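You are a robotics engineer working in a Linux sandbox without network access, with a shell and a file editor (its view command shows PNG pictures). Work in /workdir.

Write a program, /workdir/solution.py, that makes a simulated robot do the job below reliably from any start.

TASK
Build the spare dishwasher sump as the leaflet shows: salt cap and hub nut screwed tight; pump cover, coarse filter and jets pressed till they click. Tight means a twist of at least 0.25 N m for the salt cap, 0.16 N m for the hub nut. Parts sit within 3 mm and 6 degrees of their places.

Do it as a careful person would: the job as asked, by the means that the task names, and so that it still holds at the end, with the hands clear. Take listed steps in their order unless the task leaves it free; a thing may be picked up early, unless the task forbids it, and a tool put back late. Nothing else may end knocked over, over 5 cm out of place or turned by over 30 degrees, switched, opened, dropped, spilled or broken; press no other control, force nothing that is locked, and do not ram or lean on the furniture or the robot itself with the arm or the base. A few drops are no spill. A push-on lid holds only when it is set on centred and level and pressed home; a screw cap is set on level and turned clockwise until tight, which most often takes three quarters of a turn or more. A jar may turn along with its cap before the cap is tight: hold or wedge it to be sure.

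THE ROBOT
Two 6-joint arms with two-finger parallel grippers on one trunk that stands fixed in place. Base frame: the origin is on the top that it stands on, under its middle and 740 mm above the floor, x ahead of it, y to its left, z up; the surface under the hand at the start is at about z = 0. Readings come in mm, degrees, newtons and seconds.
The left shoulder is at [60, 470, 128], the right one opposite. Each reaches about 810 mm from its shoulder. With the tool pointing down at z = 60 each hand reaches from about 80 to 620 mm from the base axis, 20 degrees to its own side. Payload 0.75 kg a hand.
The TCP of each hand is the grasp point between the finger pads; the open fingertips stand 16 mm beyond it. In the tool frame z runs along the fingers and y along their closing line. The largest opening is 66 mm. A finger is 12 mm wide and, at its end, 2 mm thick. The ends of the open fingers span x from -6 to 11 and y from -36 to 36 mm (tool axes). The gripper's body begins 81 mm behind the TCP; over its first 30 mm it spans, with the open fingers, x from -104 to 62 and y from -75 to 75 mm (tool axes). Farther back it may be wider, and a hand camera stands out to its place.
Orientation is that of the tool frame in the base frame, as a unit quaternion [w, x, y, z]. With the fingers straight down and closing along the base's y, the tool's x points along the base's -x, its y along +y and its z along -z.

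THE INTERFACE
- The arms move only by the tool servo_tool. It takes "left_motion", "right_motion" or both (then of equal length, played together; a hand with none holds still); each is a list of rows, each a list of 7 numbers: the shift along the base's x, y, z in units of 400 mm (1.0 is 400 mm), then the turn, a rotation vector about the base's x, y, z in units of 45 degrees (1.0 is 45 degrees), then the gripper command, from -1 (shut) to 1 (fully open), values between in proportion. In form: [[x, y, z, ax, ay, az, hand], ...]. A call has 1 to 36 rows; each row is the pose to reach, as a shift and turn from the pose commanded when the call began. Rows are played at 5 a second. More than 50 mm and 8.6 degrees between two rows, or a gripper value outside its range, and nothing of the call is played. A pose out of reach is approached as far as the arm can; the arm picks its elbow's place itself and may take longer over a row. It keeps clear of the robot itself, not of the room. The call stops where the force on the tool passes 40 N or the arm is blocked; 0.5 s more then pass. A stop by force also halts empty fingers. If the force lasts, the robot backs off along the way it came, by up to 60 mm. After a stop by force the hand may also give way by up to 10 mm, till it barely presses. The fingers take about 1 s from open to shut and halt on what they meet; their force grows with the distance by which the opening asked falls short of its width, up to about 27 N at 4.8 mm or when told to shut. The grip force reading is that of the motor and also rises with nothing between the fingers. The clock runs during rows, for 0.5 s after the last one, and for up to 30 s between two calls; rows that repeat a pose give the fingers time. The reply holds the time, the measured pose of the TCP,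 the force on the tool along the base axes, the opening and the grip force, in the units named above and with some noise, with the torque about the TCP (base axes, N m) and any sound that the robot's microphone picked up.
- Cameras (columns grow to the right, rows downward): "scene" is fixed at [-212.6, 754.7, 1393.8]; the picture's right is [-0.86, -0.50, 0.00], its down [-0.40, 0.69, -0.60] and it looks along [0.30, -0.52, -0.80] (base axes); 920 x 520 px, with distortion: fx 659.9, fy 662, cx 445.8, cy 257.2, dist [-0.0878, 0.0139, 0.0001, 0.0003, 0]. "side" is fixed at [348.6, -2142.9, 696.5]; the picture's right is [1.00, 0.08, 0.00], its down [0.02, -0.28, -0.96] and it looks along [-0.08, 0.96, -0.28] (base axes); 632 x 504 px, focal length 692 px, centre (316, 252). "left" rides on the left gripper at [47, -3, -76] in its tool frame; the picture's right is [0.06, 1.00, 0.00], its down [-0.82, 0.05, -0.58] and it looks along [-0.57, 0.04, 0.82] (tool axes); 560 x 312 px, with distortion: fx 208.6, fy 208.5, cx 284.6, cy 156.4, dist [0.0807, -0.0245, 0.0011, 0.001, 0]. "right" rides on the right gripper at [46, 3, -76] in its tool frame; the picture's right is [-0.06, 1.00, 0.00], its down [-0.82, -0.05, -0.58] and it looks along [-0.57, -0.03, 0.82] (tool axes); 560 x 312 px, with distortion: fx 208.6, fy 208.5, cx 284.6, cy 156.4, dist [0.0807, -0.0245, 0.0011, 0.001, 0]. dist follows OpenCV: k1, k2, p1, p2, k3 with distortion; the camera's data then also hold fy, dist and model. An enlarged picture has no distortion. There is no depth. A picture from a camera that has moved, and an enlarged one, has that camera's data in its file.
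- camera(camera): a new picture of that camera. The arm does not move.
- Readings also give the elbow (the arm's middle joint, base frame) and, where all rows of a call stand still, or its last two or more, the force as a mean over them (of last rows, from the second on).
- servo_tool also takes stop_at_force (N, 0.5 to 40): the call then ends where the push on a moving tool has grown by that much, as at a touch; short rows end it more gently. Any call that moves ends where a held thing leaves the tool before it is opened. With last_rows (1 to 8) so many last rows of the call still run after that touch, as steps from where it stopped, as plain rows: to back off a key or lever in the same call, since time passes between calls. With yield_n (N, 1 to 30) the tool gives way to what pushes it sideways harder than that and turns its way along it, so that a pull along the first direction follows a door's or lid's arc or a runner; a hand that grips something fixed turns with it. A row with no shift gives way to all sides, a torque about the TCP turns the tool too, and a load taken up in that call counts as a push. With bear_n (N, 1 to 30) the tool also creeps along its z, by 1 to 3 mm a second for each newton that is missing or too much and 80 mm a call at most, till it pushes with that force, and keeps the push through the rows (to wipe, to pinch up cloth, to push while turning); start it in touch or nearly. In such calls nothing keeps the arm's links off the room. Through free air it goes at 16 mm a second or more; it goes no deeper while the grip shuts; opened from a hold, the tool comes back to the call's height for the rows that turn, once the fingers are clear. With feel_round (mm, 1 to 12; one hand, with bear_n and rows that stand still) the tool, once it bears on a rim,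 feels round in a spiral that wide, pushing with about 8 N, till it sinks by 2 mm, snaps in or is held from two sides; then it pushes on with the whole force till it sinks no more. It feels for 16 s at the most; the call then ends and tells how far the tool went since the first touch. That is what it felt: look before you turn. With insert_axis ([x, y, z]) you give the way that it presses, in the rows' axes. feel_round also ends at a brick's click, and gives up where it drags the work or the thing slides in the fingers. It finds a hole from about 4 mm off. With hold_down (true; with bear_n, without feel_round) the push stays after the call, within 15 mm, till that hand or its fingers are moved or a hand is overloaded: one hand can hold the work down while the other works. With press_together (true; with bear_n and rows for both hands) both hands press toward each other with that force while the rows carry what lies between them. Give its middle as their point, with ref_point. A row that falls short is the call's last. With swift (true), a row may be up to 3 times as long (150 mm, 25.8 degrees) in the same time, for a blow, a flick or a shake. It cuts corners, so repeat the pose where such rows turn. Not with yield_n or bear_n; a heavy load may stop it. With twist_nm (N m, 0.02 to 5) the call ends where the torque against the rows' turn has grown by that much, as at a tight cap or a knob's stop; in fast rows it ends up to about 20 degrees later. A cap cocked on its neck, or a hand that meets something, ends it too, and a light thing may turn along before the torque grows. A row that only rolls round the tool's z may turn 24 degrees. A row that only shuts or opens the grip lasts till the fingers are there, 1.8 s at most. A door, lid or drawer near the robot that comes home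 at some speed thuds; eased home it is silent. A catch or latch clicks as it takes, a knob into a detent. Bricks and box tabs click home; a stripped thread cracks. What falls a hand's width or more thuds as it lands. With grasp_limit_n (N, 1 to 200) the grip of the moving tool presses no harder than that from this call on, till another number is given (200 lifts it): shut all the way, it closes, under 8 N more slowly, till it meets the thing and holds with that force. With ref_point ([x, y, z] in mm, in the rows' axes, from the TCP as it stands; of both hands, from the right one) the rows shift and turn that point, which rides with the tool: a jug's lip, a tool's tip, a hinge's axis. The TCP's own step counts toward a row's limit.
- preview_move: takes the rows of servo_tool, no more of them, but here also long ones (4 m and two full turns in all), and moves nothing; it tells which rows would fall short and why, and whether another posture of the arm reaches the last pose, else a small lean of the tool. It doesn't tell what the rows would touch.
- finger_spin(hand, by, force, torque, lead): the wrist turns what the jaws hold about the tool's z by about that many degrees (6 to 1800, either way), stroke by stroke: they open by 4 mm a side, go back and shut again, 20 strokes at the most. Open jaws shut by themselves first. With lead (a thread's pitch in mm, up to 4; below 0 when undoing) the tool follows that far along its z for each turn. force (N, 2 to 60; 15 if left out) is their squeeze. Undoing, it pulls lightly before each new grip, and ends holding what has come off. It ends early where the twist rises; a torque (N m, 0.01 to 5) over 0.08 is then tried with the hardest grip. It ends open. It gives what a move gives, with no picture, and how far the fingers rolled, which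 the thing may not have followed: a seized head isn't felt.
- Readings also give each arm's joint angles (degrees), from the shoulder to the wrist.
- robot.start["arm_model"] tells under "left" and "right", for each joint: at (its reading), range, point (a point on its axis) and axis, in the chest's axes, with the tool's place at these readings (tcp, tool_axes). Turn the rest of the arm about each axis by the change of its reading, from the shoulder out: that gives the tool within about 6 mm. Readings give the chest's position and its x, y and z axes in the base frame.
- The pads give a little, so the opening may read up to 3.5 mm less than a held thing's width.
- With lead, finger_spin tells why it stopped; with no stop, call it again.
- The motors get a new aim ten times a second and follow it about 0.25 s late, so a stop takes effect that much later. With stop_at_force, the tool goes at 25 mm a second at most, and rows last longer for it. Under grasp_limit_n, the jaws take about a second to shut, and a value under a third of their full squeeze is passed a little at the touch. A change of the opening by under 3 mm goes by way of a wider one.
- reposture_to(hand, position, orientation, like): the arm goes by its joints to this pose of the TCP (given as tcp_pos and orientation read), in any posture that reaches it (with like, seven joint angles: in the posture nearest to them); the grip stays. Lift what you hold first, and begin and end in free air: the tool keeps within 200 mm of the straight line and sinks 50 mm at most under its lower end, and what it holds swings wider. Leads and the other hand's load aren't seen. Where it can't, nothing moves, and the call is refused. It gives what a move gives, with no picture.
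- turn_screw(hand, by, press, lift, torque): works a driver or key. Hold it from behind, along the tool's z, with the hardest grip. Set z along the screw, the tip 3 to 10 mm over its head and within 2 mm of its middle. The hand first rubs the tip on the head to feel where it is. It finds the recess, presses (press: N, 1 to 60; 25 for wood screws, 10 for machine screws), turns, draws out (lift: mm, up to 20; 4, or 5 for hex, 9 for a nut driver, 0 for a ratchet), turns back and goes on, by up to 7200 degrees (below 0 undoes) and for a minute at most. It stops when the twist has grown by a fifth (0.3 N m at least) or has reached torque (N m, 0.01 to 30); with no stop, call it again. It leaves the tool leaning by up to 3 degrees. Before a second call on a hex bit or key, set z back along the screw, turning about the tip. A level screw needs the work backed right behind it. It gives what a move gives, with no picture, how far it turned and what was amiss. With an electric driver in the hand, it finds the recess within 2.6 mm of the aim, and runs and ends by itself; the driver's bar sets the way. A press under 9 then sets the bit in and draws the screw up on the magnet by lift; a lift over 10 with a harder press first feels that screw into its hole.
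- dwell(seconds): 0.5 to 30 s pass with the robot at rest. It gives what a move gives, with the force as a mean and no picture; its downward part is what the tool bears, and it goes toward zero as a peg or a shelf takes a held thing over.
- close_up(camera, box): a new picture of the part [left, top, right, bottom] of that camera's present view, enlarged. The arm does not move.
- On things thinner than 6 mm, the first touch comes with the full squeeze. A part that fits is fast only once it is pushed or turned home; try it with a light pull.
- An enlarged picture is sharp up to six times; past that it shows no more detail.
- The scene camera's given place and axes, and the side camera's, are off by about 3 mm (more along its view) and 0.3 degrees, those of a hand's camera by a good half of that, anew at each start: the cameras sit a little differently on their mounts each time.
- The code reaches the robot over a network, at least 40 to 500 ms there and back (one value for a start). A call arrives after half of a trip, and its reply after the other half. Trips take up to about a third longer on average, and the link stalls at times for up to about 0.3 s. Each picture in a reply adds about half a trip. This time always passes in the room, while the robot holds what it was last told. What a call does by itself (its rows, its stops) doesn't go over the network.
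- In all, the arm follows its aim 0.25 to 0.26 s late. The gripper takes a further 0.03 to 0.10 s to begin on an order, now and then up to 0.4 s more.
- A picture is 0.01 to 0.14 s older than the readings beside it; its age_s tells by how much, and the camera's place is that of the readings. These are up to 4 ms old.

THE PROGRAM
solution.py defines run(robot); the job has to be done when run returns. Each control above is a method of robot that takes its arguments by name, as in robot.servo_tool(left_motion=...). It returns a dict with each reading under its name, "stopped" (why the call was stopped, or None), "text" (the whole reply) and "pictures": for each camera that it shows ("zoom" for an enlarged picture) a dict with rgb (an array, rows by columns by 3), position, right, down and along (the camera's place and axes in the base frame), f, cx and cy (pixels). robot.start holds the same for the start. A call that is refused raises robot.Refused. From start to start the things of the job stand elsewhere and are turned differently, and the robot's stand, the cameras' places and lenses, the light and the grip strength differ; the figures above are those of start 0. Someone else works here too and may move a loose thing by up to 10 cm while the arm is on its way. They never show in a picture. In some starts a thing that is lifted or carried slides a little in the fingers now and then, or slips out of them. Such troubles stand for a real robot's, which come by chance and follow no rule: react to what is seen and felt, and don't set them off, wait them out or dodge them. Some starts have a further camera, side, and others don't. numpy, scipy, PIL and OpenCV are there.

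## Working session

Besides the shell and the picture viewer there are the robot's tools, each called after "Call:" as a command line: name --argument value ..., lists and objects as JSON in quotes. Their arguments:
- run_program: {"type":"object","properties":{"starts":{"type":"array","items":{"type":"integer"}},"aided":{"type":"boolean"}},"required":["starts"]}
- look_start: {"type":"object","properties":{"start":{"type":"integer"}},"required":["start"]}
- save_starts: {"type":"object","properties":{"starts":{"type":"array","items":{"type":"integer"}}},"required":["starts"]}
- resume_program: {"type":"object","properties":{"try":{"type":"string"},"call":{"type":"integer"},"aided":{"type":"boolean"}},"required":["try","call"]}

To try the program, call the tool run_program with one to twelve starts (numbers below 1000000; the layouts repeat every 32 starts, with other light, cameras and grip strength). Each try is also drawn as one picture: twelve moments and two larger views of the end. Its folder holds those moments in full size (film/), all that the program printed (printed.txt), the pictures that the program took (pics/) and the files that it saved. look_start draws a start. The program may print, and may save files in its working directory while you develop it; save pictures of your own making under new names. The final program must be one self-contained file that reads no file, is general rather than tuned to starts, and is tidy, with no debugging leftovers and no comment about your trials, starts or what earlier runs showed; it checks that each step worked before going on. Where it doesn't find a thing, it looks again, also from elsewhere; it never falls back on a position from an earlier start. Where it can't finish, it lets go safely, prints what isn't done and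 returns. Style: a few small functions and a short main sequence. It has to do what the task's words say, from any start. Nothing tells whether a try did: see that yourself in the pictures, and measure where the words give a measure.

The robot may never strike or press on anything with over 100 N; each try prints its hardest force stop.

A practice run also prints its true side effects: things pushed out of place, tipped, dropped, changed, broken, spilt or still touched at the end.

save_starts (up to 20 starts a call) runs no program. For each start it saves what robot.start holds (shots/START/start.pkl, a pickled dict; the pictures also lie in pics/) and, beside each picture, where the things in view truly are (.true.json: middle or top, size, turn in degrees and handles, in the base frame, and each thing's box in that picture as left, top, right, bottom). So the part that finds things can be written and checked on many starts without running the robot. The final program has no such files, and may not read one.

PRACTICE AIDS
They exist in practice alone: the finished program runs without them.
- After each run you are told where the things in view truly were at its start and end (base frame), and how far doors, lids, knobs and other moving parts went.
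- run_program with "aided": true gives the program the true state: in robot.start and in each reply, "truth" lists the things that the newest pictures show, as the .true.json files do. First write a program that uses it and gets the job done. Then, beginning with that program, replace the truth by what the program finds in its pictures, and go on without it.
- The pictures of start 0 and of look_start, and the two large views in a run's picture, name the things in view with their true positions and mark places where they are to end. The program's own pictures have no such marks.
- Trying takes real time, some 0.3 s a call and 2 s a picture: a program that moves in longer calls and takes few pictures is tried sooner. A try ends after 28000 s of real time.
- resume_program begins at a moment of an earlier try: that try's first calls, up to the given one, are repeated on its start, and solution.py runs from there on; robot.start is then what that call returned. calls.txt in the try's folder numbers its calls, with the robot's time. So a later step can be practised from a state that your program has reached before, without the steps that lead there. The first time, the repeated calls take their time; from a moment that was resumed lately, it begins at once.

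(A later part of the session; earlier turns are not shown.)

```bash
cd /workdir; cat src/a_vision.py src/b_models.py
```

```text
"""Builds the spare dishwasher sump as its leaflet shows. Lengths are in mm, angles in degrees."""
import functools
import itertools

import cv2
import numpy as np
from numpy.linalg import inv, norm
from scipy.spatial import ConvexHull
from scipy.spatial.transform import Rotation


class Trouble(Exception):
    """A step that could not be done."""


# ---------------------------------------------------------------- poses and shapes

def pose(x=0, y=0, z=0, rx=0, ry=0, rz=0):
    """The 4 x 4 pose of a shift and a rotation vector."""
    matrix = np.eye(4)
    matrix[:3, :3] = cv2.Rodrigues(np.radians([rx, ry, rz]))[0]
    matrix[:3, 3] = x, y, z
    return matrix


def between(a, b):
    """The shift and the rotation vector that take pose a to pose b."""
    return np.r_[b[:3, 3] - a[:3, 3], Rotation.from_matrix(b[:3, :3] @ a[:3, :3].T).as_rotvec(degrees=True)]


def carry(poses, points):
    """The points as moved by one pose, or by each of several."""
    return points @ np.swapaxes(poses[..., :3, :3], -1, -2) + poses[..., None, :3, 3]


def raised(place, height):
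    return pose(0, 0, height) @ place


def downward(point, yaw, lean=0):
    """A tool pose with the fingers down; a lean tips them toward the side of the hand's camera."""
    return pose(*point, 0, 0, yaw) @ pose(ry=180 + lean)


def line(start, end, sign=0, count=12):
    """Edge samples as rows of point, direction and sign (1: darker to the left, -1: lighter, 0: either)."""
    start, end = np.array(start, float), np.array(end, float)
    points = np.linspace(start, end, 2 * count + 1)[1::2]
    return np.c_[points, np.tile((end - start) / norm(end - start), (count, 1)), np.full(count, sign)]


def circle(x, y, z, radius, sign=0):
    count = int(16 + 1.5 * radius)
    way = np.exp(2j * np.pi * np.arange(count) / count)
    return np.c_[x + radius * way.real, y + radius * way.imag, np.full(count, z),
                 -way.imag, way.real, np.zeros(count), np.full(count, sign)]


def border(corners, z, sign=0, count=12):
    return np.vstack([line((*a, z), (*b, z), sign, count) for a, b in zip(corners, corners[1:] + corners[:1])])


def rectangle(x0, x1, y0, y1):
    return [(x1, y0), (x1, y1), (x0, y1), (x0, y0)]


def prism(corners, z0, z1):
    return [(x, y, z) for x, y in corners for z in (z0, z1)]


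class Shape:
    """Upright rings (bore, radius, bottom, top, x, y) and convex blocks, less holes (x, y, radius)."""

    def __init__(self, *rings, blocks=(), holes=(), edges=None):
        self.rings = [(*ring, 0, 0)[:6] for ring in rings]
        self.blocks = [np.unique(ConvexHull(block).equations.round(5), axis=0) for block in blocks]
        self.holes, self.edges = holes, edges
        corners = [p for block in blocks for p in block]
        corners += [(x + s * r, y + s * r, z) for _, r, *zs, x, y in self.rings for s in (-1, 1) for z in zs]
        self.low, self.high = np.min(corners, 0), np.max(corners, 0)
        self.cloud = np.vstack([np.linspace(a, b, 9) for block in blocks for a, b in itertools.combinations(block, 2)]
                               + [circle(x, y, z, r)[::2, :3] for _, r, *zs, x, y in self.rings for z in zs])

    def gap(self, points):
        """About how far the points lie outside the shape (negative: inside)."""
        gaps = [(points @ planes[:, :3].T + planes[:, 3]).max(-1) for planes in self.blocks]
        for bore, radius, bottom, top, x, y in self.rings:
            out, z = np.hypot(points[..., 0] - x, points[..., 1] - y), points[..., 2]
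            gaps.append(np.max([(bore or -radius) - out, out - radius, bottom - z, z - top], 0))
        return np.max([np.min(gaps, 0), *(r - np.hypot(points[..., 0] - x, points[..., 1] - y) for x, y, r in self.holes)], 0)

    def hides(self, points, eye, margin):
        """Which of the points lie behind the shape, seen from the eye."""
        way = (eye - points) / norm(eye - points, axis=1)[:, None]
        ends = (np.array([self.low - 2, self.high + 2])[:, None] - points) / (way + 1e-9)
        enter = np.maximum(ends.min(0).max(1), 0)
        leave = np.minimum(ends.max(0).min(1), norm(eye - points, axis=1) - 35)
        hit = leave > enter
        along = enter[hit, None] + (leave - enter)[hit, None] * np.linspace(0.05, 1, 50) ** 2
        hit[hit] = (self.gap(points[hit, None] + along[..., None] * way[hit, None]) < margin).any(1)
        return hit

    def outline(self, eye):
        """The edge samples that can be seen from the eye."""
        rows = [self.edges(eye)] if self.edges else []
        for bore, radius, bottom, top, x, y in self.rings:
            rows += [circle(x, y, z, r) for r in (bore, radius) if r for z in (bottom, top - (0.6 if r == bore else 0.3))]
            sight = complex(eye[0] - x, eye[1] - y)
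            for side in (1, -1) if abs(sight) > radius and top - bottom > 4 else ():
                rim = complex(x, y) + radius * np.exp(1j * (np.angle(sight) + side * np.arccos(radius / abs(sight))))
                rows.append(line((rim.real, rim.imag, bottom), (rim.real, rim.imag, top), 0, int(top - bottom) // 3))
        rows = np.vstack(rows)
        return rows[~self.hides(rows[:, :3] + [0, 0, 0.7], eye, -0.05)]


# ---------------------------------------------------------------- pictures

class View:
    """One picture with its camera. Pixels are complex numbers: column + 1j * row."""

    def __init__(self, picture):
        self.pose = np.eye(4)
        self.pose[:3] = np.c_[picture["right"], picture["down"], picture["along"], picture["position"]]
        self.focal = picture["f"], picture.get("fy", picture["f"])
        self.centre = complex(picture["cx"] - 0.5, picture["cy"] - 0.5)
        self.lens = picture.get("dist", np.zeros(5))
        self.rgb = cv2.GaussianBlur(picture["rgb"].astype(np.float32), (0, 0), 0.7)

    def project(self, points):
        """The pixels of points that are given in the camera's frame."""
        k1, k2, p1, p2 = self.lens[:4]
        x, y = np.moveaxis(points[..., :2] / np.maximum(points[..., 2:], 1e-3), -1, 0)
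        r = np.minimum(x * x + y * y, 3)
        gain = 1 + k1 * r + k2 * r * r + 2 * p1 * y + 2 * p2 * x
        return self.focal[0] * (x * gain + p2 * r) + 1j * self.focal[1] * (y * gain + p1 * r) + self.centre

    def shows(self, pixels):
        height, width = self.rgb.shape[:2]
        return (abs(pixels.real - width / 2) < width / 2 - 4) & (abs(pixels.imag - height / 2) < height / 2 - 4)

    def read(self, image, pixels):
        rows, columns = (np.clip(np.rint(p), 0, n - 1).astype(int) for p, n in zip((pixels.imag, pixels.real), image.shape))
        return image[rows, columns]

    def trace(self, outline, poses):
        """The pixels of edge samples, and the unit normals there."""
        pixels = self.project(carry(poses, outline[:, :3]))
        step = self.project(carry(poses, outline[:, :3] + 0.1 * outline[:, 3:6])) - pixels
        return pixels, 1j * step / (abs(step) + 1e-12)

    def scorer(self, blur):
        """A function that rates, from -1 to 1, how well the picture's edges run along an outline at given poses."""
        dy, dx = np.gradient(cv2.GaussianBlur(self.rgb, (0, 0), blur), axis=(0, 1))
        slope, stripe, faint = (dx + 1j * dy).mean(2), ((dx + 1j * dy) ** 2).mean(2), 3 / blur
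        slope, stripe = slope / (abs(slope) + faint), stripe / (abs(stripe) + faint ** 2)

        def score(outline, poses):
            pixels, normals = self.trace(outline, poses)
            sign = outline[:, 6]
            match = np.where(sign, sign * self.read(slope, pixels) / (normals + 1e-9),
                             self.read(stripe, pixels) * normals.conj() ** 2)
            return (match.real * self.shows(pixels)).mean(-1)
        return score

    def edges_near(self, pixels, normals, signs, reach):
        """How far along each normal the clearest edge lies, and whether there is one."""
        steps = np.arange(-np.ceil(reach) - 1, np.ceil(reach) + 1.1, 0.5)
        probes = (pixels[:, None] + normals[:, None] * steps).astype(np.complex64)
        colours = cv2.remap(self.rgb, probes.real.copy(), probes.imag.copy(), cv2.INTER_LINEAR, None, cv2.BORDER_REPLICATE)
        change, steps = colours[:, 2:] - colours[:, :-2], steps[1:-1]
        strength = np.where(signs[:, None], signs[:, None] * change.mean(2), norm(change, axis=2) / 3 ** 0.5)
        best = np.clip((strength * np.exp(-(steps / reach) ** 2)).argmax(1), 1, len(steps) - 2)
        before, peak, after = (strength[np.arange(len(best)), best + k] for k in (-1, 0, 1))
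        offset = steps[best] + 0.25 * np.clip((before - after) / (before - 2 * peak + after - 1e-9), -2, 2)
        return offset, np.clip(peak / 4 - 0.4, 0, 1) * (peak >= np.maximum(before, after) - 0.3) * self.shows(pixels)


def fit(view, outline_at, place, size):
    """Fits a shape to a picture.

    place(z) is the shape's pose in the camera's frame, where the unknowns z are normal with unit spread;
    outline_at(z) gives its visible edges. Returns z, the root of its covariance, and how well it fits (up to 1).
    """
    random = np.random.default_rng(0)
    z, outline = np.zeros(size), outline_at(np.zeros(size))
    scale = view.focal[0] / norm(place(z)[:3, 3])
    blur, slack = np.clip(0.7 * scale, 1.5, 5), max(1.5, 0.4 * scale)
    if len(outline) < 12:
        return z, np.eye(size), 0
    score = view.scorer(blur)
    tries = np.vstack([z, random.normal(size=(500, size)) * random.uniform(0.2, 1.4, (500, 1))])
    for width in 0.4, 0.25, 0.15, 0.1, 0.06, 0:
        scores = score(outline, np.array([place(t) for t in tries])) - 0.002 * (tries ** 2).sum(1)
        best = tries[np.argsort(-scores)[:12]]
        tries = np.vstack([best, best.repeat(15, 0) + width * random.normal(size=(180, size))])
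    z = best[0]
    for reach in np.array([3.5, 2.5, 1.5, 1, 1]) * slack:
        outline = outline_at(z)
        if len(outline) < 12:
            return z, np.eye(size), 0
        pixels, normals = view.trace(outline, place(z))
        offset, found = view.edges_near(pixels, normals, outline[:, 6], reach)
        moved = view.project(carry(np.array([place(t) for t in z + 1e-3 * np.eye(size)]), outline[:, :3]))
        slopes = ((moved - pixels) * normals.conj()).real / 1e-3
        step = np.zeros(size)
        for _ in range(5):
            weight = found / (1 + ((offset - step @ slopes) / (0.4 * reach)) ** 2) / (0.5 * slack) ** 2
            spread = inv(np.eye(size) + (slopes * weight) @ slopes.T)
            step = spread @ ((slopes * weight) @ offset - z)
        z = z + step
    return z, np.linalg.cholesky(spread), view.scorer(0.6 * slack)(outline, place(z))


class Camera:
    """A camera of the robot. Its views carry the best known pose."""

    def __init__(self, robot, name):
        self.robot, self.name, self.whole = robot, name, View(robot.start["pictures"][name])

    def eye(self):
        return self.whole.pose

    def shoot(self, points=None):
        """A new picture: the whole one, or the part that holds the given points, enlarged."""
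        if points is None:
            return View(self.robot.camera(camera=self.name)["pictures"][self.name])
        pixels = self.whole.project(carry(inv(self.eye()), points))
        size = np.array(self.whole.rgb.shape[1::-1])
        corners = np.clip(np.c_[pixels.real, pixels.imag], 0, size)
        half = size * np.clip((np.ptp(corners, axis=0) / size).max(), 1 / 6, 0.95) / 2
        middle = np.clip((corners.min(0) + corners.max(0)) / 2, half, size - half)
        box = np.r_[middle - half, middle + half].tolist()
        return View(self.robot.close_up(camera=self.name, box=box)["pictures"]["zoom"])


# ---------------------------------------------------------------- the parts

PUMP, FILTER, NECK = (-46, -75), (-20, 85), (44, -95)      # on the base, from its spindle
PEGS = -120, -85, -50, 50, 85, 120                          # along the spray arm
BLADE = [(11, -135), (17, 0), (11, 135), (-11, 135), (-17, 0), (-11, -135)]

# Colours, relative to the table's: the ranges of hue, saturation and value.
ANY = -99, 999
WHITE, GREY, DARK = (ANY, (0, 0.28), (0.95, 9)), (ANY, (0, 0.35), ANY), (ANY, (0, 0.35), (0, 0.82))
RED, ORANGE, YELLOW = ((-20, 10), (0.25, 1), ANY), ((8, 33), (0.35, 1), ANY), ((32, 60), (0.28, 1), ANY)
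GREEN, BLUE = ((115, 175), (0.28, 1), ANY), ((198, 240), (0.35, 1), ANY)


def deck_edges(eye):
    """The base's dark rim, its two wells and its label."""
    outer = border(rectangle(-85, 85, -145, 145), 42, 1, 24)
    foot, top = (border(rectangle(-79, 79, -139, 139), z, -1, 24) for z in (40, 42))
    far = [np.cross(rows[:, 3:6], eye - rows[:, :3])[:, 2] > 0 for rows in (outer, foot)]
    return np.vstack([outer[far[0]], foot[far[1]], top[~far[1]], circle(*PUMP, 40, 21.5, 1),
                      circle(*FILTER, 40, 26.8, 1), border(rectangle(44, 70, 45, 105), 40, -1, 6)])


class Thing:
    """A part. It lies on the table or rides on a carrier: the base, the spray arm or a hand.

    Its colour shows on the circle face (radius, height). It is gripped where it is hold[0] wide, with the
    fingertips at the height hold[1].
    """

    def __init__(self, name, shape, colour=None, face=(1, 0), hold=None, twist=0, place=None):
        self.name, self.shape, self.colour, self.hold, self.twist = name, shape, colour, hold, twist
        self.face = circle(0, 0, face[1], face[0])[::3, :3]
        self.round = not shape.blocks
        self.carrier, self.local, self.fitted = None, place, hold is None
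        self.sureness, self.misses = 0, []

    @property
    def pose(self):
        return self.carrier.pose @ self.local if self.carrier else self.local

    def put(self, place, carrier=None):
        self.carrier, self.local = carrier, inv(carrier.pose) @ place if carrier else place


def kit():
    """The base and its parts, the large ones first."""
    base = Shape((0, 15, 40, 81.8), (0, 7, 40, 118.8), (0, 5, 40, 131.8), (18, 22.3, 40, 61.8, *NECK), edges=deck_edges,
                 blocks=[prism(rectangle(-85, 85, -145, 145), 0, 40)], holes=[(*PUMP, 21.5), (*FILTER, 26.8)])
    spray = Shape((8, 22, 0, 17), *[(0, 4, 14, 24, 0, y) for y in PEGS], blocks=[prism(BLADE, 0, 14)],
                  edges=lambda eye: np.vstack([border(BLADE, z) for z in (0, 14)]))
    jet = Shape((1.4, 8, 0, 16))
    return [
        Thing("base", base, DARK, (11, 70)),
        Thing("spray arm", spray, GREY, (15, 17), (44, 4)),
        Thing("flat sieve", Shape((27, 52, 0, 1.5), (27, 30, 0, 16)), GREY, (42, 1.5), (60, 5)),
        Thing("salt cap", Shape((0, 28, 0, 18.7), (0, 26.4, 0, 20.3)), GREEN, (16, 20), (56, 6), 0.25),
        Thing("salt seal", Shape((22.8, 28, 0, 8)), RED, (25.5, 7), (56, 2)),
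        Thing("pump cover", Shape((0, 20.5, 0, 8), (0, 25, 8, 11.2), (0, 11, 11, 25.6), (0, 9.2, 11, 27.3)), YELLOW, (18, 11), (22, 14)),
        Thing("fine filter", Shape((22.3, 26, 3, 50), (0, 26, 0, 3.6)), WHITE, (24, 49), (52, 36)),
        Thing("coarse filter", Shape((0, 21.5, 0, 46), (16, 26, 46, 49), (16, 20, 49, 64)), DARK, (18, 60), (40, 52)),
        Thing("pump impeller", Shape((3.5, 18, 0, 2), (3.5, 7.5, 0, 28)), WHITE, (5.5, 28), (15, 19)),
        Thing("hub nut", Shape((0, 16, 0, 18.2), (0, 13.9, 0, 20.3)), DARK, (9, 20), (32, 6), 0.16),
        Thing("thrust ring", Shape((7.6, 16, 0, 9)), YELLOW, (12, 9), (32, 2)),
        Thing("hub washer", Shape((7.5, 14, 0, 8)), WHITE, (11, 8), (28, 2)),
        *[Thing("blue jet", jet, BLUE, (4.5, 15), (16, 5)) for _ in range(4)],
        *[Thing("orange jet", jet, ORANGE, (4.5, 15), (16, 5)) for _ in range(2)]]


def keep_out():
    """The zones that the hands stay out of: the robot's own stands, the leaflet and the neighbouring kit."""
    leaflet = [(x, y, z) for x, z in ((497, 0), (643, 260), (700, 0)) for y in (-305, 115)]
    zones = [Shape((0, 108, 0, 20, 60, y), (0, 80, 0, 300, 60, y)) for y in (-470, 470)]
    zones += [Shape((0, 55, 0, 700)), Shape(blocks=[leaflet]), Shape(blocks=[prism(rectangle(200, 285, 268, 340), 0, 105)]),
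              Shape(blocks=[prism(rectangle(260, 460, 310, 700), 0, 150)])]
    return [Thing("zone", shape, place=np.eye(4)) for shape in zones]


HAND = Shape(blocks=[prism(rectangle(-20, 20, -80, 80), -105, -76), prism(rectangle(20, 64, -22, 22), -95, -68),
                     prism(rectangle(-116, 40, -26, 26), -145, -95)])


@functools.cache
def fingers(gap):
    """The fingers, that far apart, in the tool frame."""
    blade = (16, -2.2, 8, 2), (-24, -9, 20, 16), (-76, -31, 32, 28)
    slide = (-49, -20, 28, 42), (-76, -31, 32, 46)
    return Shape(blocks=[[(x, side * (gap / 2 + y), z) for z, *xs, thick in sections for x in xs for y in (0, thick)]
                         for side in (-1, 1) for sections in (blade, slide)])


def finger_edges(gap):
    """The fingers' outline as the hand's camera sees it."""
    corners = (13.5, 6.1, -6.1), (8, 0.3, 15.9), (8, 0, 15.9), (-2.2, 0, 15.9), (-9, 0, -24.1)
    return np.vstack([line(*[(x, side * (gap / 2 + y), z) for x, y, z in corners[first:first + 2]], side, count)
                      for side in (-1, 1) for first, count in ((0, 10), (2, 8), (3, 16))])
```

```bash
cd /workdir; cat src/c_arm.py src/d_look.py src/e_move.py
```

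```text
# ---------------------------------------------------------------- the arms

class Linkage:
    """The kinematics of one arm."""

    def __init__(self, start, side):
        model, chest, rest = start["arm_model"][side], pose(*start["chest position"]), np.eye(4)
        self.used = [i for i, axis in enumerate(model["axis"]) if any(axis)]
        self.zero, self.limits, axes, points = (np.array(model[key])[self.used] for key in ("at", "range", "axis", "point"))
        self.axes, self.points = axes / norm(axes, axis=1)[:, None], carry(chest, points)
        rest[:3] = np.c_[Rotation.from_matrix(np.transpose(model["tool_axes"])).as_matrix(), model["tcp"]]
        self.rest = chest @ rest

    def frames(self, joints):
        frames = [np.eye(4)]
        for turn, point in zip(self.axes * (joints - self.zero)[:, None], self.points):
            step = pose(0, 0, 0, *turn)
            step[:3, 3] = point - step[:3, :3] @ point
            frames.append(frames[-1] @ step)
        return frames[1:]

    def tool(self, joints):
        return self.frames(joints)[-1] @ self.rest

    def jacobian(self, joints):
        frames = np.array(self.frames(joints))
        axes = np.einsum("nij,nj->ni", frames[:, :3, :3], self.axes)
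        levers = (frames[-1] @ self.rest)[:3, 3] - carry(frames, self.points[:, None])[:, 0]
        return np.c_[np.radians(np.cross(axes, levers)), axes].T

    def solve(self, target, joints):
        """The joint angles near the given ones that put the tool at the target, or None."""
        for _ in range(30):
            miss = between(self.tool(joints), target)
            if norm(miss) < 0.002:
                return joints
            step = np.linalg.solve(self.jacobian(joints), miss)
            joints = joints + step / max(1, abs(step[:5]).max() / 20)
        return None


class Arm(Camera):
    """One arm with its gripper and its camera. Poses are true ones: the readings, corrected by what was seen."""

    # The errors of the readings: of the arm's stand, of its joints, and of the camera's mount.
    DOUBT = np.array([12, 12, 3, 0.2, 0.2, 0.8, 1.2, 0.4, 0.4, 3.5, 3.5, 3.5, 2, 2, 2.5, 0.2, 0.2, 0.2])
    DRIFT = np.array([0.1, 0.1, 0.1, 0, 0, 0, 0.02, 0.02, 0.02, 0.06, 0.06, 0.06, 0, 0, 0, 0, 0, 0])

    def __init__(self, robot, side):
        super().__init__(robot, side)
        self.linkage = Linkage(robot.start, side)
        self.shoulder = self.linkage.points[1]
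        self.joints = np.array(robot.start[side + "_joint angles"])[self.linkage.used]
        self.error, self.doubt, self.opening = np.zeros(18), np.diag(self.DOUBT), 66
        self.heard, self.drags = "", [4]
        self.note(robot.start)
        self.mount = inv(self.linkage.tool(self.joints)) @ self.whole.pose

    def note(self, reply):
        reading = pose(*reply[self.name + "_tcp_pos"])
        reading[:3, :3] = Rotation.from_quat(np.roll(reply[self.name + "_orientation"], -1)).as_matrix()
        joints = self.linkage.solve(reading, np.array(reply[self.name + "_joint angles"])[self.linkage.used])
        self.joints = self.joints if joints is None else joints
        self.gap, self.force = reply[self.name + "_finger_gap"], reply[self.name + "_force"]
        self.twist = -reading[:3, 2] @ reply[self.name + "_torque"]
        self.reply, self.heard = reply, self.heard + str(reply.get("heard") or "")

    def tool(self, joints, error=None):
        error = self.error if error is None else error
        return pose(*error[:6]) @ self.linkage.tool(joints + error[6:12])

    @property
    def pose(self):
        return self.tool(self.joints)

    @property
    def shape(self):
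        return fingers(round(self.gap))

    @property
    def push(self):
        """How hard the tool bears down, beyond what friction reads as while it sinks freely."""
        return self.force[2] - np.percentile(self.drags[-8:], 65)

    def eye(self, error=None):
        error = self.error if error is None else error
        return self.tool(self.joints, error) @ pose(*error[12:]) @ self.mount

    def shoot(self, points=None):
        view = super().shoot(points)
        self.joints = self.linkage.solve(view.pose @ inv(self.mount), self.joints)
        view.pose = self.eye()
        return view

    def learn(self, view, outline_at, place, more=0):
        """Corrects the readings by a shape in the newest view, whose pose has so many more unknowns; returns those.

        place(errors, unknowns) is the shape's pose in the camera's frame, and outline_at(...) its visible edges.
        """
        doubt = np.linalg.cholesky(self.doubt @ self.doubt.T + np.diag(self.DRIFT ** 2))
        z, rest, quality = fit(view, lambda z: outline_at(self.error + doubt @ z[:18], z[18:]),
                               lambda z: place(self.error + doubt @ z[:18], z[18:]), 18 + more)
        if quality < 0.4:
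            return None
        self.error, self.doubt = self.error + doubt @ z[:18], doubt @ rest[:18, :18]
        view.pose = self.eye()
        return z[18:]

    def joints_for(self, target, near=None, margin=-180):
        """The joint readings for a true tool pose, that margin inside their ranges, or None where it is out of reach."""
        offsets, (low, high) = self.error[6:12], self.linkage.limits.T
        joints = self.linkage.solve(inv(pose(*self.error[:6])) @ target, (self.joints if near is None else near) + offsets)
        if joints is None:
            return None
        joints = (joints - offsets + 180) % 360 - 180
        return joints if ((joints > low + margin) & (joints < high - margin)).all() else None

    def play(self, path, **options):
        """Plays rows of joint readings, as shifts and turns from where the tool stands."""
        start = self.linkage.tool(self.joints)
        rows = [[*between(start, self.linkage.tool(q)) / [400, 400, 400, 45, 45, 45], self.opening / 33 - 1] for q in path]
        self.note(self.robot.servo_tool(**{self.name + "_motion": np.array(rows).tolist()}, **options))

    def way(self, start, end, step):
        """The poses along a straight line; the tool turns the way its joints allow."""
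        ends = [self.joints_for(p) for p in (start, end)]
        if ends[1] is None:
            raise Trouble(f"the {self.name} hand cannot reach {end[:3, 3].round()}")
        ends[0] = self.joints if ends[0] is None else ends[0]
        swept = [self.tool(q) for q in np.linspace(*ends, 9)]
        turn = 8 * max(norm(between(a, b)[3:]) for a, b in zip(swept, swept[1:]))
        count = int(max(norm(between(start, end)[:3]) / step, turn / 6.5)) + 1
        points = np.linspace(start[:, 3], end[:, 3], count + 1)
        return [np.c_[self.tool(q)[:, :3], point] for q, point in zip(np.linspace(*ends, count + 1), points)][1:]

    def go(self, target, step=35):
        """Moves the tool in a straight line."""
        start, path = self.pose, [self.joints]
        way = self.way(start, target, step)
        for waypoint in way[:26]:
            joints = self.joints_for(waypoint, path[-1])
            path.append(path[-1] if joints is None else joints)
        self.play(path[1:] + path[-1:])
        if self.reply["stopped"] or "out of reach" in self.reply["text"]:
            raise Trouble(f"the {self.name} hand was stopped on its way to {target[:3, 3].round()}")
        if (start - self.pose)[2, 3] > 2:
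            self.drags.append(self.force[2])
        if len(way) > 26:
            self.go(target, step)

    def grip(self, opening, **options):
        self.opening = float(np.clip(opening, 0, 66))
        self.play([self.joints] * 2, **options)


# ---------------------------------------------------------------- finding and measuring things

class Bench:
    """The robot and all that it knows of the things in front of it."""

    def __init__(self, robot):
        self.robot, self.scene = robot, Camera(robot, "scene")
        self.arms = [Arm(robot, "right"), Arm(robot, "left")]
        self.things = kit() + keep_out()
        self.base, self.spray = self.things[:2]

    def named(self, name):
        return [thing for thing in self.things if thing.name == name]

    def others(self, *without):
        return [other for other in self.things + self.arms if other not in without and other.pose is not None]

    def visible(self, thing, place, view, eye):
        """The edges of the thing, at that place, that nothing hides in a view from the eye."""
        rows = thing.shape.outline((inv(place) @ eye)[:3, 3])
        rows = rows[view.shows(view.project(carry(inv(eye) @ place, rows[:, :3])))]
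        for other in self.others(thing, *self.named("zone")):
            frame = inv(other.pose) @ (view.pose @ inv(eye) if other in self.arms else np.eye(4))
            margin = -0.7 if other is thing.carrier else 1.5
            rows = rows[~other.shape.hides(carry(frame @ place, rows[:, :3]), (frame @ eye)[:3, 3], margin)]
        return rows

    def measure(self, thing, view, guess, spread, frame=None):
        """The thing's pose near the guess, and how well it fits.

        The spread is that of shifts and turns in the given frame, or in the thing's own.
        """
        frame = guess if frame is None else frame
        spread, rest = np.diag(spread)[:, np.array(spread) > 0], inv(frame) @ guess
        seen = inv(view.pose) @ frame
        z, _, quality = fit(view, lambda z: self.visible(thing, frame @ pose(*spread @ z) @ rest, view, view.pose),
                            lambda z: seen @ pose(*spread @ z) @ rest, spread.shape[1])
        return frame @ pose(*spread @ z) @ rest, quality

    def calibrate(self, arm, view, slide=0.0):
        """Corrects the arm's readings by the base in its newest view, and the base's pose if it may have slid that far."""
        def base_at(z):
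            return self.base.pose @ pose(*z[:2] * slide, rz=z[2] * slide / 3)

        z = arm.learn(view, lambda error, z: self.visible(self.base, base_at(z), view, arm.eye(error)),
                      lambda error, z: inv(arm.eye(error)) @ base_at(z), 3)
        if z is not None:
            self.base.put(base_at(z))
        return z is not None

    def search(self, thing, view):
        """The places where the view shows things like this one, standing on the table or on the base, with their fit."""
        spots = np.mgrid[30:660:3, -520:400:3, 0:1].reshape(3, -1).T.astype(float)
        if self.base.pose is not None and thing is not self.base:
            spots[self.base.shape.gap(carry(inv(self.base.pose), spots + [0, 0, 30])) < 0, 2] = 40
        places = np.tile(np.eye(4), (len(spots), 1, 1))
        places[:, :3, 3] = spots
        camera = inv(view.pose)
        middles = view.project(carry(camera, spots))
        places, middles = places[view.shows(middles)], middles[view.shows(middles)]
        if not len(places):
            return []
        table = np.median(view.read(view.rgb, middles), 0)
        places = places[coloured(thing, view, camera @ places, table) > 0.5]
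        outline, score = thing.shape.outline(np.array([0, 0, 1e4])), view.scorer(2 * view.focal[0] / norm(view.pose[:3, 3] - spots.mean(0)) + 0.5)
        core = outline if thing.round else outline[norm(outline[:, :2], axis=1) < 23]
        places = best_places(score, core, camera, places, 300)
        if not thing.round:
            turns = np.array([pose(rz=yaw) for yaw in range(0, 360, 3)])
            places = best_places(score, outline[::len(outline) // 150 + 1], camera, (places[:, None] @ turns).reshape(-1, 4, 4), 300)
        for other in self.things:
            if other.fitted and thing not in (other, other.carrier) and other.pose is not None:
                places = places[other.shape.gap(carry(inv(other.pose), places[:, :3, 3] + [0, 0, 5])) > 0]
        found = []
        for _ in range(3 + len(self.named(thing.name))):
            if len(places):
                place, quality = self.measure(thing, view, places[0], (2.5, 2.5, 0, 0, 0, 0 if thing.round else 2))
                if quality > 0.35 and coloured(thing, view, camera @ place, table) > 0.5:
                    found.append((quality, place))
                places = places[norm(places[:, :3, 3] - place[:3, 3], axis=1) > 6 + thing.shape.high[0]]
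        return sorted(found, key=lambda sighting: -sighting[0])

    def overviews(self):
        """Enlarged pictures of the table from the scene camera."""
        return [self.scene.shoot(np.array(prism(rectangle(60, 580, y - 150, y + 150), 0, 40))) for y in (-80, -320, 140)]

    def survey(self, views):
        """Notes where the missing parts seem to lie: the clearest sightings first, and one part at each place."""
        kinds = {thing.name: thing for thing in self.things if thing.pose is None}.values()
        sightings = [(quality - 0.25 * sum(norm((place - miss)[:3, 3]) < 8 for miss in thing.misses), place, thing.name)
                     for thing in kinds for view in views for quality, place in self.search(thing, view)]
        for quality, place, name in sorted(sightings, key=lambda sighting: -sighting[0]):
            for thing in [thing for thing in self.named(name) if thing.pose is None][:1]:
                rivals = [other for other in self.others(*self.arms) if not other.fitted and overlap(thing, place, other)]
                if quality > max([0.35] + [9 if other.name == name else other.sureness + 0.05 for other in rivals]):
                    for other in rivals:
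                        other.put(None)
                    thing.put(place)
                    thing.sureness = quality


def clearance(shape, place, other):
    """About how far a shape at that place lies from another thing."""
    relative = inv(other.pose) @ place
    rough = other.shape.gap(carry(relative, (shape.low + shape.high)[None] / 2))[0] - norm(shape.high - shape.low) / 2
    if rough > 28:
        return rough
    return min(other.shape.gap(carry(relative, shape.cloud)).min(), shape.gap(carry(inv(relative), other.shape.cloud)).min())


def overlap(thing, place, other):
    return (norm((place - other.pose)[:2, 3]) < max(thing.shape.high[0], other.shape.high[0])
            or clearance(thing.shape, place, other) < -2)


def coloured(thing, view, poses, table):
    """The share of the thing's face, at these poses in the camera's frame, that has its colour."""
    hsv = cv2.cvtColor(view.rgb / np.float32(table + 1), cv2.COLOR_RGB2HSV)
    hsv[..., 0] = (hsv[..., 0] + 60) % 360 - 60
    low, high = np.transpose(thing.colour)
    return view.read(((hsv >= low) & (hsv <= high)).all(2), view.project(carry(poses, thing.face))).mean(-1)


def best_places(score, outline, camera, places, count):
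    scores = [score(outline, camera @ chunk) for chunk in np.array_split(places, len(places) // 1000 + 1)]
    return places[np.argsort(-np.concatenate(scores))[:count]]


# ---------------------------------------------------------------- getting about

def surroundings(bench, arm, tool, gap, without=()):
    """How far the hand at that pose, its fingers and what they hold lie from each thing near by."""
    load = [thing for thing in bench.things if thing.carrier is arm]
    movers = [(HAND, tool), (fingers(round(gap)), tool)] + [(thing.shape, tool @ thing.local) for thing in load]
    return np.array([99] + [clearance(shape, place, other) for shape, place in movers
                            for other in bench.others(*bench.arms, *load, *without)])


def awkwardness(bench, arm, tool, rise, gap, without=()):
    """A cost for coming down to a pose from that far above: crowded places and a stretched arm cost more."""
    joints = [arm.joints_for(raised(tool, height), margin=8) for height in (0, rise)]
    if any(q is None or q[2] < 18 for q in joints):
        return np.inf
    room = np.min([surroundings(bench, arm, raised(tool, height), gap, without) for height in (0, rise / 3, rise)], 0)
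    strain = max(0, 45 - joints[1][2]) ** 2 / 20 + max(0, joints[0][2] - 140) ** 2 / 20 + abs(joints[0][5]) / 100
    return (np.maximum(0, 14 - room) ** 3).sum() / 100 + strain


def handy(arm, tool):
    """Whether the arm reaches the pose without being stretched out."""
    joints = arm.joints_for(tool, margin=-3)
    return joints is not None and joints[2] > 25


def above(arm, place, height, detour=0):
    """The place at another height, drawn toward the table's middle by the detour and toward the shoulder as needed."""
    place = pose(detour * (300 - place[0, 3]), 0, height - place[2, 3]) @ place
    inward = (arm.shoulder - place[:3, 3]) * [1, 1, 0]
    choices = (pose(*share * inward) @ place for share in np.arange(0, 0.3, 0.02))
    return next((choice for choice in choices if handy(arm, choice)), place)


def lift(arm, rise, step=35):
    arm.go(above(arm, arm.pose, arm.pose[2, 3] + rise), step)


def travel(bench, arm, target):
    """Takes the hand up, across and down to the target, as low as keeps it clear of everything."""
    def room(tool):
        return surroundings(bench, arm, tool, arm.gap).min()

    least = min(5, room(arm.pose) - 3, room(target) - 3)
    heights = np.arange(max(arm.pose[2, 3], target[2, 3]), 340, 15) if arm.joints_for(target, margin=2) is not None else []
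    for wanted, detour, height in itertools.product((26, 13, least), (0, 0.7), heights):
        stops = [arm.pose, above(arm, arm.pose, height), above(arm, arm.pose, height, detour),
                 above(arm, target, height, detour), above(arm, target, height), target]
        legs = zip(stops, stops[1:], (least, least, wanted, least, least))
        if all(handy(arm, p) for p in stops[1:-1]) and all(room(p) > gap for a, b, gap in legs for p in arm.way(a, b, 15)):
            for before, stop in zip(stops, stops[1:]):
                if norm(between(before, stop)) > 3:
                    arm.go(stop)
            return
    raise Trouble(f"the {arm.name} hand has no free way to {target[:3, 3].round()}")


def park(bench, *arms):
    for arm in arms:
        rest = downward(arm.shoulder * [1, 0.9, 0] + [230, 0, 270], 0)
        if norm(between(arm.pose, rest)) > 25:
            travel(bench, arm, rest)


def lower(arm, target, lead, slack=0.6, force=4.5):
    """Lets the tool down to the target in small steps, until it is there, bears that force or hears a snap.

    It is lined up to within the slack until it is lead mm above the target, and then left to follow what guides it.
    """
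    arm.heard = ""
    for call in range(70):
        height = (arm.pose - target)[2, 3]
        if height < 0.8 or "snap" in arm.heard:
            break
        lined_up = norm(between(arm.pose, target) * [1, 1, 0, 0.5, 0.5, 0.3]) < slack or call > 16
        if height > lead:
            arm.go(raised(target, max(0, height - np.clip((height - lead - 1) / 3, 2.5 if lined_up else 0, 12))))
        else:
            arm.go(raised(arm.pose, -min(height, 7 if 22 < height < lead - 8 else 3)))
        if arm.push > force and height - (arm.pose - target)[2, 3] < 1.5:
            break


def tune(bench, arm):
    """Finds the errors of the arm's readings: from its fingers, and from the base as seen in several postures."""
    middle = bench.base.pose[:3, 3]
    inward = (arm.shoulder - middle) * [1, 1, 0]
    reach = norm(inward)
    facing = np.degrees(np.arctan2(-inward[1], -inward[0]))
    seen = 0
    for out, height, yaw, lean in (440, 230, 0, 0), (470, 200, 70, 0), (470, 200, -70, 0), (380, 170, 0, -15):
        spot = middle + inward * max(1 - out / reach, out < 400 and 0.3) + [0, 0, height]
        travel(bench, arm, downward(spot, facing + yaw, lean))
        view = arm.shoot()
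        arm.learn(view, lambda *_: finger_edges(arm.gap), lambda error, _: inv(pose(*error[12:]) @ arm.mount))
        seen += bench.calibrate(arm, view)
    if seen < 3:
        raise Trouble(f"the {arm.name} hand's camera does not see the base")


def find_base(bench):
    """Finds the base from the scene camera. Once parts are on it, it is taken to lie the same way round as before."""
    base, before = bench.base, bench.base.pose
    for _ in range(3):
        park(bench, *bench.arms)
        views = bench.overviews()
        for _, place in sorted((found for view in views for found in bench.search(base, view)), key=lambda found: -found[0]):
            if before is None or norm(between(before, place)[3:]) < 90:
                base.put(place)
                return views
    raise Trouble("the base was not found")


def find(bench, part):
    """Looks for a part from the scene camera, then all over the table from the hands."""
    near = part.misses[-1][:3, 3] if part.misses else np.array([300, -100, 0])
    park(bench, *bench.arms)
    if part.misses:
        bench.survey([bench.scene.shoot(near + np.array(prism(rectangle(-120, 120, -120, 120), 0, 20)))])
    spots = np.array(list(itertools.product((150, 300, 450), range(-380, 300, 150), [0])))
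    for spot in sorted(spots, key=lambda spot: norm(spot - near)):
        if part.pose is not None:
            return
        arm, idle = bench.arms[::1 if spot[1] < 0 else -1]
        out = (spot - arm.shoulder) * [1, 1, 0]
        tool = downward(arm.shoulder * [1, 1, 0] + out * np.clip(norm(out), 230, 390) / norm(out) + [0, 0, 250],
                        np.degrees(np.arctan2(out[1], out[0])), np.degrees(np.arctan2(np.clip(norm(out), 230, 390) - norm(out), 330)))
        park(bench, idle)
        travel(bench, arm, tool)
        bench.survey([arm.shoot(spot + np.array(prism(rectangle(-100, 100, -100, 100), 0, 20)))])
    if part.pose is None:
        raise Trouble(f"the {part.name} was not found")
```

```bash
cd /workdir; cat src/f_hand.py src/y_steps.py
```

```text
# ---------------------------------------------------------------- picking a part up

def box(part, place, margin=8):
    """The corners of a box round the part at that place."""
    low, high = part.shape.low - margin, part.shape.high + margin
    return carry(place, np.array(prism(rectangle(low[0], high[0], low[1], high[1]), 0, high[2] - margin)))


def grasp(part, lean=0):
    """The tool's pose in the frame of the gripped part. A part that is screwed on lies on the tool's axis."""
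    return pose(0, 0, part.hold[1] + 6, 0, 0, 0 if part.round else 90) @ pose(ry=180 + lean) @ pose(0 if part.twist else -2.8, 0, -10)


def best_turn(bench, arm, part, place, tool, rise):
    """The cost and the part's pose for the handiest way round that the tool can stand at the part."""
    turned = [place @ pose(rz=yaw) for yaw in range(0, 360, 15 if part.round else 180)]
    costs = [awkwardness(bench, arm, p @ tool, rise, min(part.hold[0] + 14, 66), [part]) for p in turned]
    return min(costs), turned[int(np.argmin(costs))]


def seat_cost(bench, arm, part, seat, tool, rise):
    """The cost of bringing the part to a seat. A part that is screwed on must also be in reach with the tool upright."""
    return max(best_turn(bench, arm, part, seat, way, rise)[0] for way in ([tool, grasp(part)] if part.twist else [tool]))


def plan(bench, part, seat, rise):
    """The cost, the arm and the lean for taking the part to a seat in one go."""
    options = []
    for lean in 0, 12, 24, -12, -24:
        for arm in bench.arms:
            cost = best_turn(bench, arm, part, part.pose, grasp(part, lean), 60)[0] + abs(lean) / (1 if part.twist else 3)
            if cost < np.inf:
                options.append((cost + seat_cost(bench, arm, part, seat, grasp(part, lean), rise), arm, lean))
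        if options and min(option[0] for option in options) < 30:
            break
    return min(options, key=lambda option: option[0], default=(np.inf, None, 0))


def holds(arm, part):
    return arm.opening == 0 and abs(arm.gap - part.hold[0] + 1.3) < 2.5


def grip_part(arm, part):
    """Shuts the fingers on the part, which then rides on the hand."""
    arm.grip(0, grasp_limit_n=200)
    if not holds(arm, part):
        raise Trouble(f"the {part.name} is not in the fingers")
    part.put(part.pose, arm)
    part.local[1, 3] = 0


def pick(bench, arm, part, lean):
    """Looks at the part from close above, comes down on it and grips it."""
    tool = grasp(part, lean)
    part.put(best_turn(bench, arm, part, part.pose, tool, 60)[1], part.carrier)
    park(bench, *(other for other in bench.arms if other is not arm))
    arm.grip(66)
    travel(bench, arm, raised(part.pose @ tool, 55))
    view = arm.shoot(box(part, part.pose, 16))
    place, quality = bench.measure(part, view, part.pose, (4, 4, 0.5, 0, 0, 0 if part.round else 2))
    colour = coloured(part, view, inv(view.pose) @ place, np.median(view.rgb, (0, 1)))
    say('look', part.name, between(part.pose, place), round(quality, 2), colour)
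    if quality < 0.4 or colour < 0.4:
        lose(part)
        raise Trouble(f"the {part.name} is not where it was")
    part.put(raised(place, (part.pose - place)[2, 3]), part.carrier)
    over = part.shape.high[2] - part.hold[1]
    arm.grip(part.hold[0] + 14)
    arm.go(raised(part.pose @ tool, over + 15))
    lower(arm, part.pose @ tool, over - 4, 0.8 if part.twist else 1.2)
    if (arm.pose - part.pose @ tool)[2, 3] > 3:
        raise Trouble(f"the fingers did not get down to the {part.name}")
    grip_part(arm, part)


def lose(part):
    """Forgets the part's place; the search for it will begin there."""
    part.misses.append(raised(part.pose, -part.pose[2, 3]))
    part.put(None)


def let_go(arm, part):
    """Eases off without pulling, opens the fingers and draws them up."""
    for _ in range(10):
        if arm.push > 7:
            arm.go(raised(arm.pose, 2))
    arm.grip(part.hold[0] + 9)
    lift(arm, 50, 10)


def set_down(bench, arm, part):
    """Stands the held part on the freest spot of the table that both hands reach."""
    spots = [pose(x, y) for x in (175, 195, 215) for y in range(-80, 81, 20)]
    spot = max(spots, key=lambda p: min(50, *(clearance(part.shape, p, other) for other in bench.others(part, *bench.arms))) - abs(p[1, 3]) / 8)
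    target = best_turn(bench, arm, part, spot, inv(part.local), 30)[1] @ inv(part.local)
    travel(bench, arm, raised(target, 25))
    check_hold(bench, arm, part, arm.shoot(box(part, part.pose)))
    lower(arm, pose(*spot[:2, 3], -10, rz=between(spot, part.pose)[5]) @ inv(part.local), 22, 3)
    part.put(pose(*part.pose[:2, 3], rz=between(spot, part.pose)[5]))
    let_go(arm, part)


def fetch(bench, step):
    """Returns an arm that holds the part and can take it to its seat. If need be, the other arm passes it on."""
    part = step.part
    for _ in range(3):
        if part.carrier in bench.arms:
            if seat_cost(bench, part.carrier, part, step.seat, inv(part.local), step.rise) < 200:
                return part.carrier
            set_down(bench, part.carrier, part)
        if part.pose is None:
            find(bench, part)
        cost, arm, lean = plan(bench, part, step.seat, step.rise)
        if cost > 80 and (relay := plan(bench, part, pose(195, 0), 30))[0] + 70 < cost:
            cost, arm, lean = relay
        if cost == np.inf:
            break
        say('PLAN', part.name, round(cost, 1), arm.name, lean)
        pick(bench, arm, part, lean)
        lift(arm, 35)
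    raise Trouble(f"no hand can take the {part.name} to its seat")


# ---------------------------------------------------------------- fitting a part

def check_hold(bench, arm, part, view):
    """Measures how the part lies in the fingers, where it may have slid."""
    if not holds(arm, part):
        raise Trouble(f"the {part.name} has slipped out")
    fits = [bench.measure(part, view, part.pose, spread, arm.pose) for spread in ((1.5, 0.4, 1, 0.4, 1, 0.4), (4, 0.5, 4, 0.5, 6, 1))]
    place, quality = fits[1] if fits[1][1] > fits[0][1] + 0.07 else fits[0]
    say('hold', part.name, arm.gap, between(part.local, inv(arm.pose) @ place), [round(float(f[1]), 2) for f in fits])
    part.put(place, arm)


def check_spray_arm(bench, view, turn):
    """Measures the spray arm on its spindle, where it may have turned that far."""
    place, quality = bench.measure(bench.spray, view, bench.spray.pose, (0.5, 0.5, 0.5, 0.2, 0.2, turn))
    say('spray', between(bench.base.pose, place), round(quality, 2))
    if quality > 0.35:
        bench.spray.put(place, bench.base)


def look_at_seat(bench, arm, step):
    """Brings the hand's readings, the base, the spray arm and the held part up to date."""
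    part, view = step.part, arm.shoot()
    if not bench.calibrate(arm, view, 1.5) and not bench.calibrate(arm, view, 6):
        find_base(bench)
        raise Trouble("the base was not where it had been")
    if step.carrier is bench.spray:
        check_spray_arm(bench, view, 3)
    view = arm.shoot(np.vstack([box(part, part.pose), box(part, raised(step.seat, step.lead))]))
    if step.carrier is bench.spray:
        check_spray_arm(bench, view, 0.5)
    else:
        bench.calibrate(arm, view, 0.3)
    check_hold(bench, arm, part, view)


def insert(bench, arm, step):
    """Brings the held part over its seat, lines it up by sight and lets it down until it sits, or has clicked."""
    def entered():
        return (part.pose - step.seat)[2, 3] < step.lead - 2.5

    def home():
        return "snap" in arm.heard if step.clicks else entered() if part.twist else (part.pose - step.seat)[2, 3] < 2.5

    part = step.part
    turn = inv(step.seat) @ best_turn(bench, arm, part, step.seat, inv(part.local), step.rise)[1]
    travel(bench, arm, raised(step.seat @ turn @ inv(part.local), step.rise))
    look_at_seat(bench, arm, step)
    below = raised(step.seat @ turn @ inv(part.local), -6)
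    lower(arm, below, step.lead + 6)
    if not home() and not entered():
        say('RIM', part.name, between(step.seat @ turn, part.pose), arm.push)
        arm.play([arm.joints] * 2, bear_n=8, feel_round=4)
        say('felt', between(step.seat @ turn, part.pose), arm.push, arm.reply['text'][-300:])
    if not home() and entered():
        say('HARDER', part.name, between(step.seat @ turn, part.pose), arm.push)
        lower(arm, below, 99, force=22 if step.clicks else 10)
    say('seated', part.name, between(step.seat @ turn, part.pose), round(arm.push, 1), arm.heard)
    if not home() or not holds(arm, part):
        raise Trouble(f"the {part.name} did not go home")


def roll(arm, angle, sink=0, **options):
    """Turns the tool clockwise about its own axis."""
    shares = np.linspace(0, 1, int(angle / 7) + 2)[1:]
    arm.play([arm.joints_for(raised(arm.pose @ pose(rz=share * angle), -share * sink)) for share in shares], **options)
    say('roll', round(angle, 1), round(arm.joints[5], 1), round(arm.twist, 3), arm.force, arm.pose[:3, 3], arm.gap, arm.heard)


def regrip(bench, arm, step):
    """Lets go of a part on its thread, turns the hand back and grips the part again, right on its axis."""
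    part = step.part
    part.put(raised(step.seat, (part.pose - step.seat)[2, 3]), bench.base)
    arm.grip(part.hold[0] + 12)
    turn = between(part.pose, arm.tool(np.r_[arm.joints[:5], -155]) @ inv(grasp(part)))[5]
    arm.go(part.pose @ pose(rz=turn) @ grasp(part))
    view = arm.shoot()
    bench.calibrate(arm, view, 1.5)
    place, quality = bench.measure(part, view, part.pose, (0.4, 0.4, 2, 0.3, 0.3, 0))
    part.put(raised(step.seat, max(0, (place - step.seat)[2, 3])) @ pose(rz=turn), bench.base)
    for _ in range(5):
        if norm(between(arm.pose, part.pose @ grasp(part)) * [1, 1, 0.25, 0.5, 0.5, 0.1]) > 0.7:
            arm.go(part.pose @ grasp(part))
    say('regrip', between(part.pose @ grasp(part), arm.pose), 'height', round((place - step.seat)[2, 3], 1), round(quality, 2))
    grip_part(arm, part)


def screw(bench, arm, step):
    """Turns the part clockwise until it withstands well over its twist.

    The long strokes are made with a light grip, which slips before the thread is harmed; the last degrees are made one by one.
    """
    part, degrees = step.part, 0
    for _ in range(120):
        if arm.joints[5] > (160 if degrees else 135) or norm(part.local[:2, 3]) > 2 or norm(part.local[:2, 2]) > 0.05:
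            regrip(bench, arm, step)
        if degrees:
            roll(arm, 1, grasp_limit_n=200)
            degrees -= arm.twist < 0.7 * part.twist
            if arm.twist > 1.45 * part.twist + 0.04:
                return
        else:
            angle = min(160, 158 - arm.joints[5])
            roll(arm, angle, angle / 144 + (arm.push < 2), grasp_limit_n=10, twist_nm=0.13)
            degrees = 12 if arm.reply["stopped"] or arm.twist > 0.16 else 0
        if "crack" in arm.heard:
            break
    raise Trouble(f"the {part.name} does not get tight")


def confirm(bench, arm, step):
    """Checks by sight that the part sits in its seat."""
    part = step.part
    view = arm.shoot(box(part, part.pose))
    place, quality = bench.measure(part, view, part.pose, (0.7, 0.7, 3, 2, 2, 0 if part.round else 2))
    miss = between(part.pose, place)
    say('check', part.name, miss, round(quality, 2), arm.heard)
    if quality < 0.35 or miss[2] > 3.5 or norm(miss[3:5]) > 6 or "pop" in arm.heard:
        part.put(raised(part.pose, max(0, miss[2])), step.carrier)
        raise Trouble(f"the {part.name} does not sit right")


def straighten(bench):
    """Turns the spray arm back along the base, if it has swung round."""
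    arm, spray = bench.arms[0], bench.spray
    for _ in range(3):
        tool = best_turn(bench, arm, spray, spray.pose, grasp(spray), 60)[1] @ grasp(spray)
        travel(bench, arm, raised(tool, 70))
        view = arm.shoot()
        bench.calibrate(arm, view, 1.5)
        check_spray_arm(bench, view, 5)
        if abs((between(bench.base.pose, spray.pose)[5] + 90) % 180 - 90) < 3:
            return
        pick(bench, arm, spray, 0)
        for _ in range(2):
            swing = (between(bench.base.pose, spray.pose)[5] + 90) % 180 - 90
            arm.play([arm.joints_for(arm.pose @ pose(rz=a)) for a in np.linspace(0, swing, 16)[1:]])
        spray.put(spray.pose, bench.base)
        let_go(arm, spray)
    raise Trouble("the spray arm does not lie along the base")


# ---------------------------------------------------------------- the job

class Step:
    """A part's seat on its carrier. On its way down the part first meets its guide lead mm above it."""

    def __init__(self, part, carrier, place, lead, clicks=False):
        self.part, self.carrier, self.place, self.lead, self.clicks = part, carrier, pose(*place), lead, clicks
        self.rise = lead + 22 if any(place[:2]) else 154 - place[2]

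    @property
    def seat(self):
        return self.carrier.pose @ self.place


def leaflet(bench):
    """The steps in their order."""
    steps = [Step(bench.named(name)[0], bench.base, *rest) for name, *rest in (
        ("pump impeller", (*PUMP, 10), 20), ("pump cover", (*PUMP, 32), 8, True), ("fine filter", (*FILTER, 10), 30),
        ("flat sieve", (*FILTER, 40), 20), ("coarse filter", (*FILTER, 14), 46, True), ("salt seal", (*NECK, 40), 22),
        ("salt cap", (*NECK, 48), 14), ("thrust ring", (0, 0, 82), 37), ("spray arm", (0, 0, 91), 28),
        ("hub washer", (0, 0, 108), 11), ("hub nut", (0, 0, 116), 16))]
    orange, blue = bench.named("orange jet"), bench.named("blue jet")
    return steps + [Step(jet, bench.spray, (0, y, 14), 10, True) for jet, y in zip([orange[0], *blue, orange[1]], PEGS)]


def prepare(bench):
    """Finds the base and the parts, and the errors of both arms."""
    bench.survey(find_base(bench))
    for arm in reversed(bench.arms):
        tune(bench, arm)
        park(bench, arm)
    for zone in bench.named("zone"):
        zone.put(pose(*np.mean([arm.error[:2] for arm in bench.arms], 0)))
    for part in bench.things:
        if part.pose is None:
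            say('MISSING', part.name)
            find(bench, part)


def install(bench, step):
    """Fits one part and checks it."""
    part = step.part
    if part.twist and part.carrier is bench.base:
        arm = bench.arms[0]
        pick(bench, arm, part, 0)
    else:
        arm = fetch(bench, step)
        insert(bench, arm, step)
    try:
        if part.twist:
            screw(bench, arm, step)
    finally:
        part.put(step.seat @ pose(rz=0 if part.round else 180 * round(between(step.seat, part.pose)[5] / 180)), step.carrier)
        let_go(arm, part)
    confirm(bench, arm, step)
    part.fitted = True


def recover(bench, part, afresh):
    """After a mishap, takes the hands up. A part that is still held is kept, or stood on the table to be gripped afresh."""
    for arm in bench.arms:
        if part.carrier is arm and not holds(arm, part):
            lose(part)
        if part.carrier is not arm and arm.opening == 0:
            arm.grip(part.hold[0] + 9)
        if arm.pose[2, 3] < 200:
            lift(arm, 45, 10)
        if part.carrier is arm and afresh:
            set_down(bench, arm, part)


def persist(bench, step):
    """Does a step, with new attempts after mishaps."""
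    for attempt in range(7):
        try:
            if attempt:
                recover(bench, step.part, afresh=attempt % 2 == 0)
            return install(bench, step)
        except (Trouble, bench.robot.Refused) as trouble:
            print(f"Trying again: {trouble}.")
            say('TROUBLE', trouble)
    recover(bench, step.part, afresh=True)
    raise Trouble(f"the {step.part.name} could not be fitted")


def build(bench):
    steps = leaflet(bench)
    try:
        if not bench.arms[0].error.any():
            prepare(bench)
        for step in steps:
            if not step.part.fitted:
                persist(bench, step)
        straighten(bench)
    except (Trouble, bench.robot.Refused) as trouble:
        print(f"Stopped: {trouble}. Not fitted: {', '.join(step.part.name for step in steps if not step.part.fitted) or 'nothing'}.")
        say('GAVE UP', trouble)
    park(bench, *bench.arms)
```

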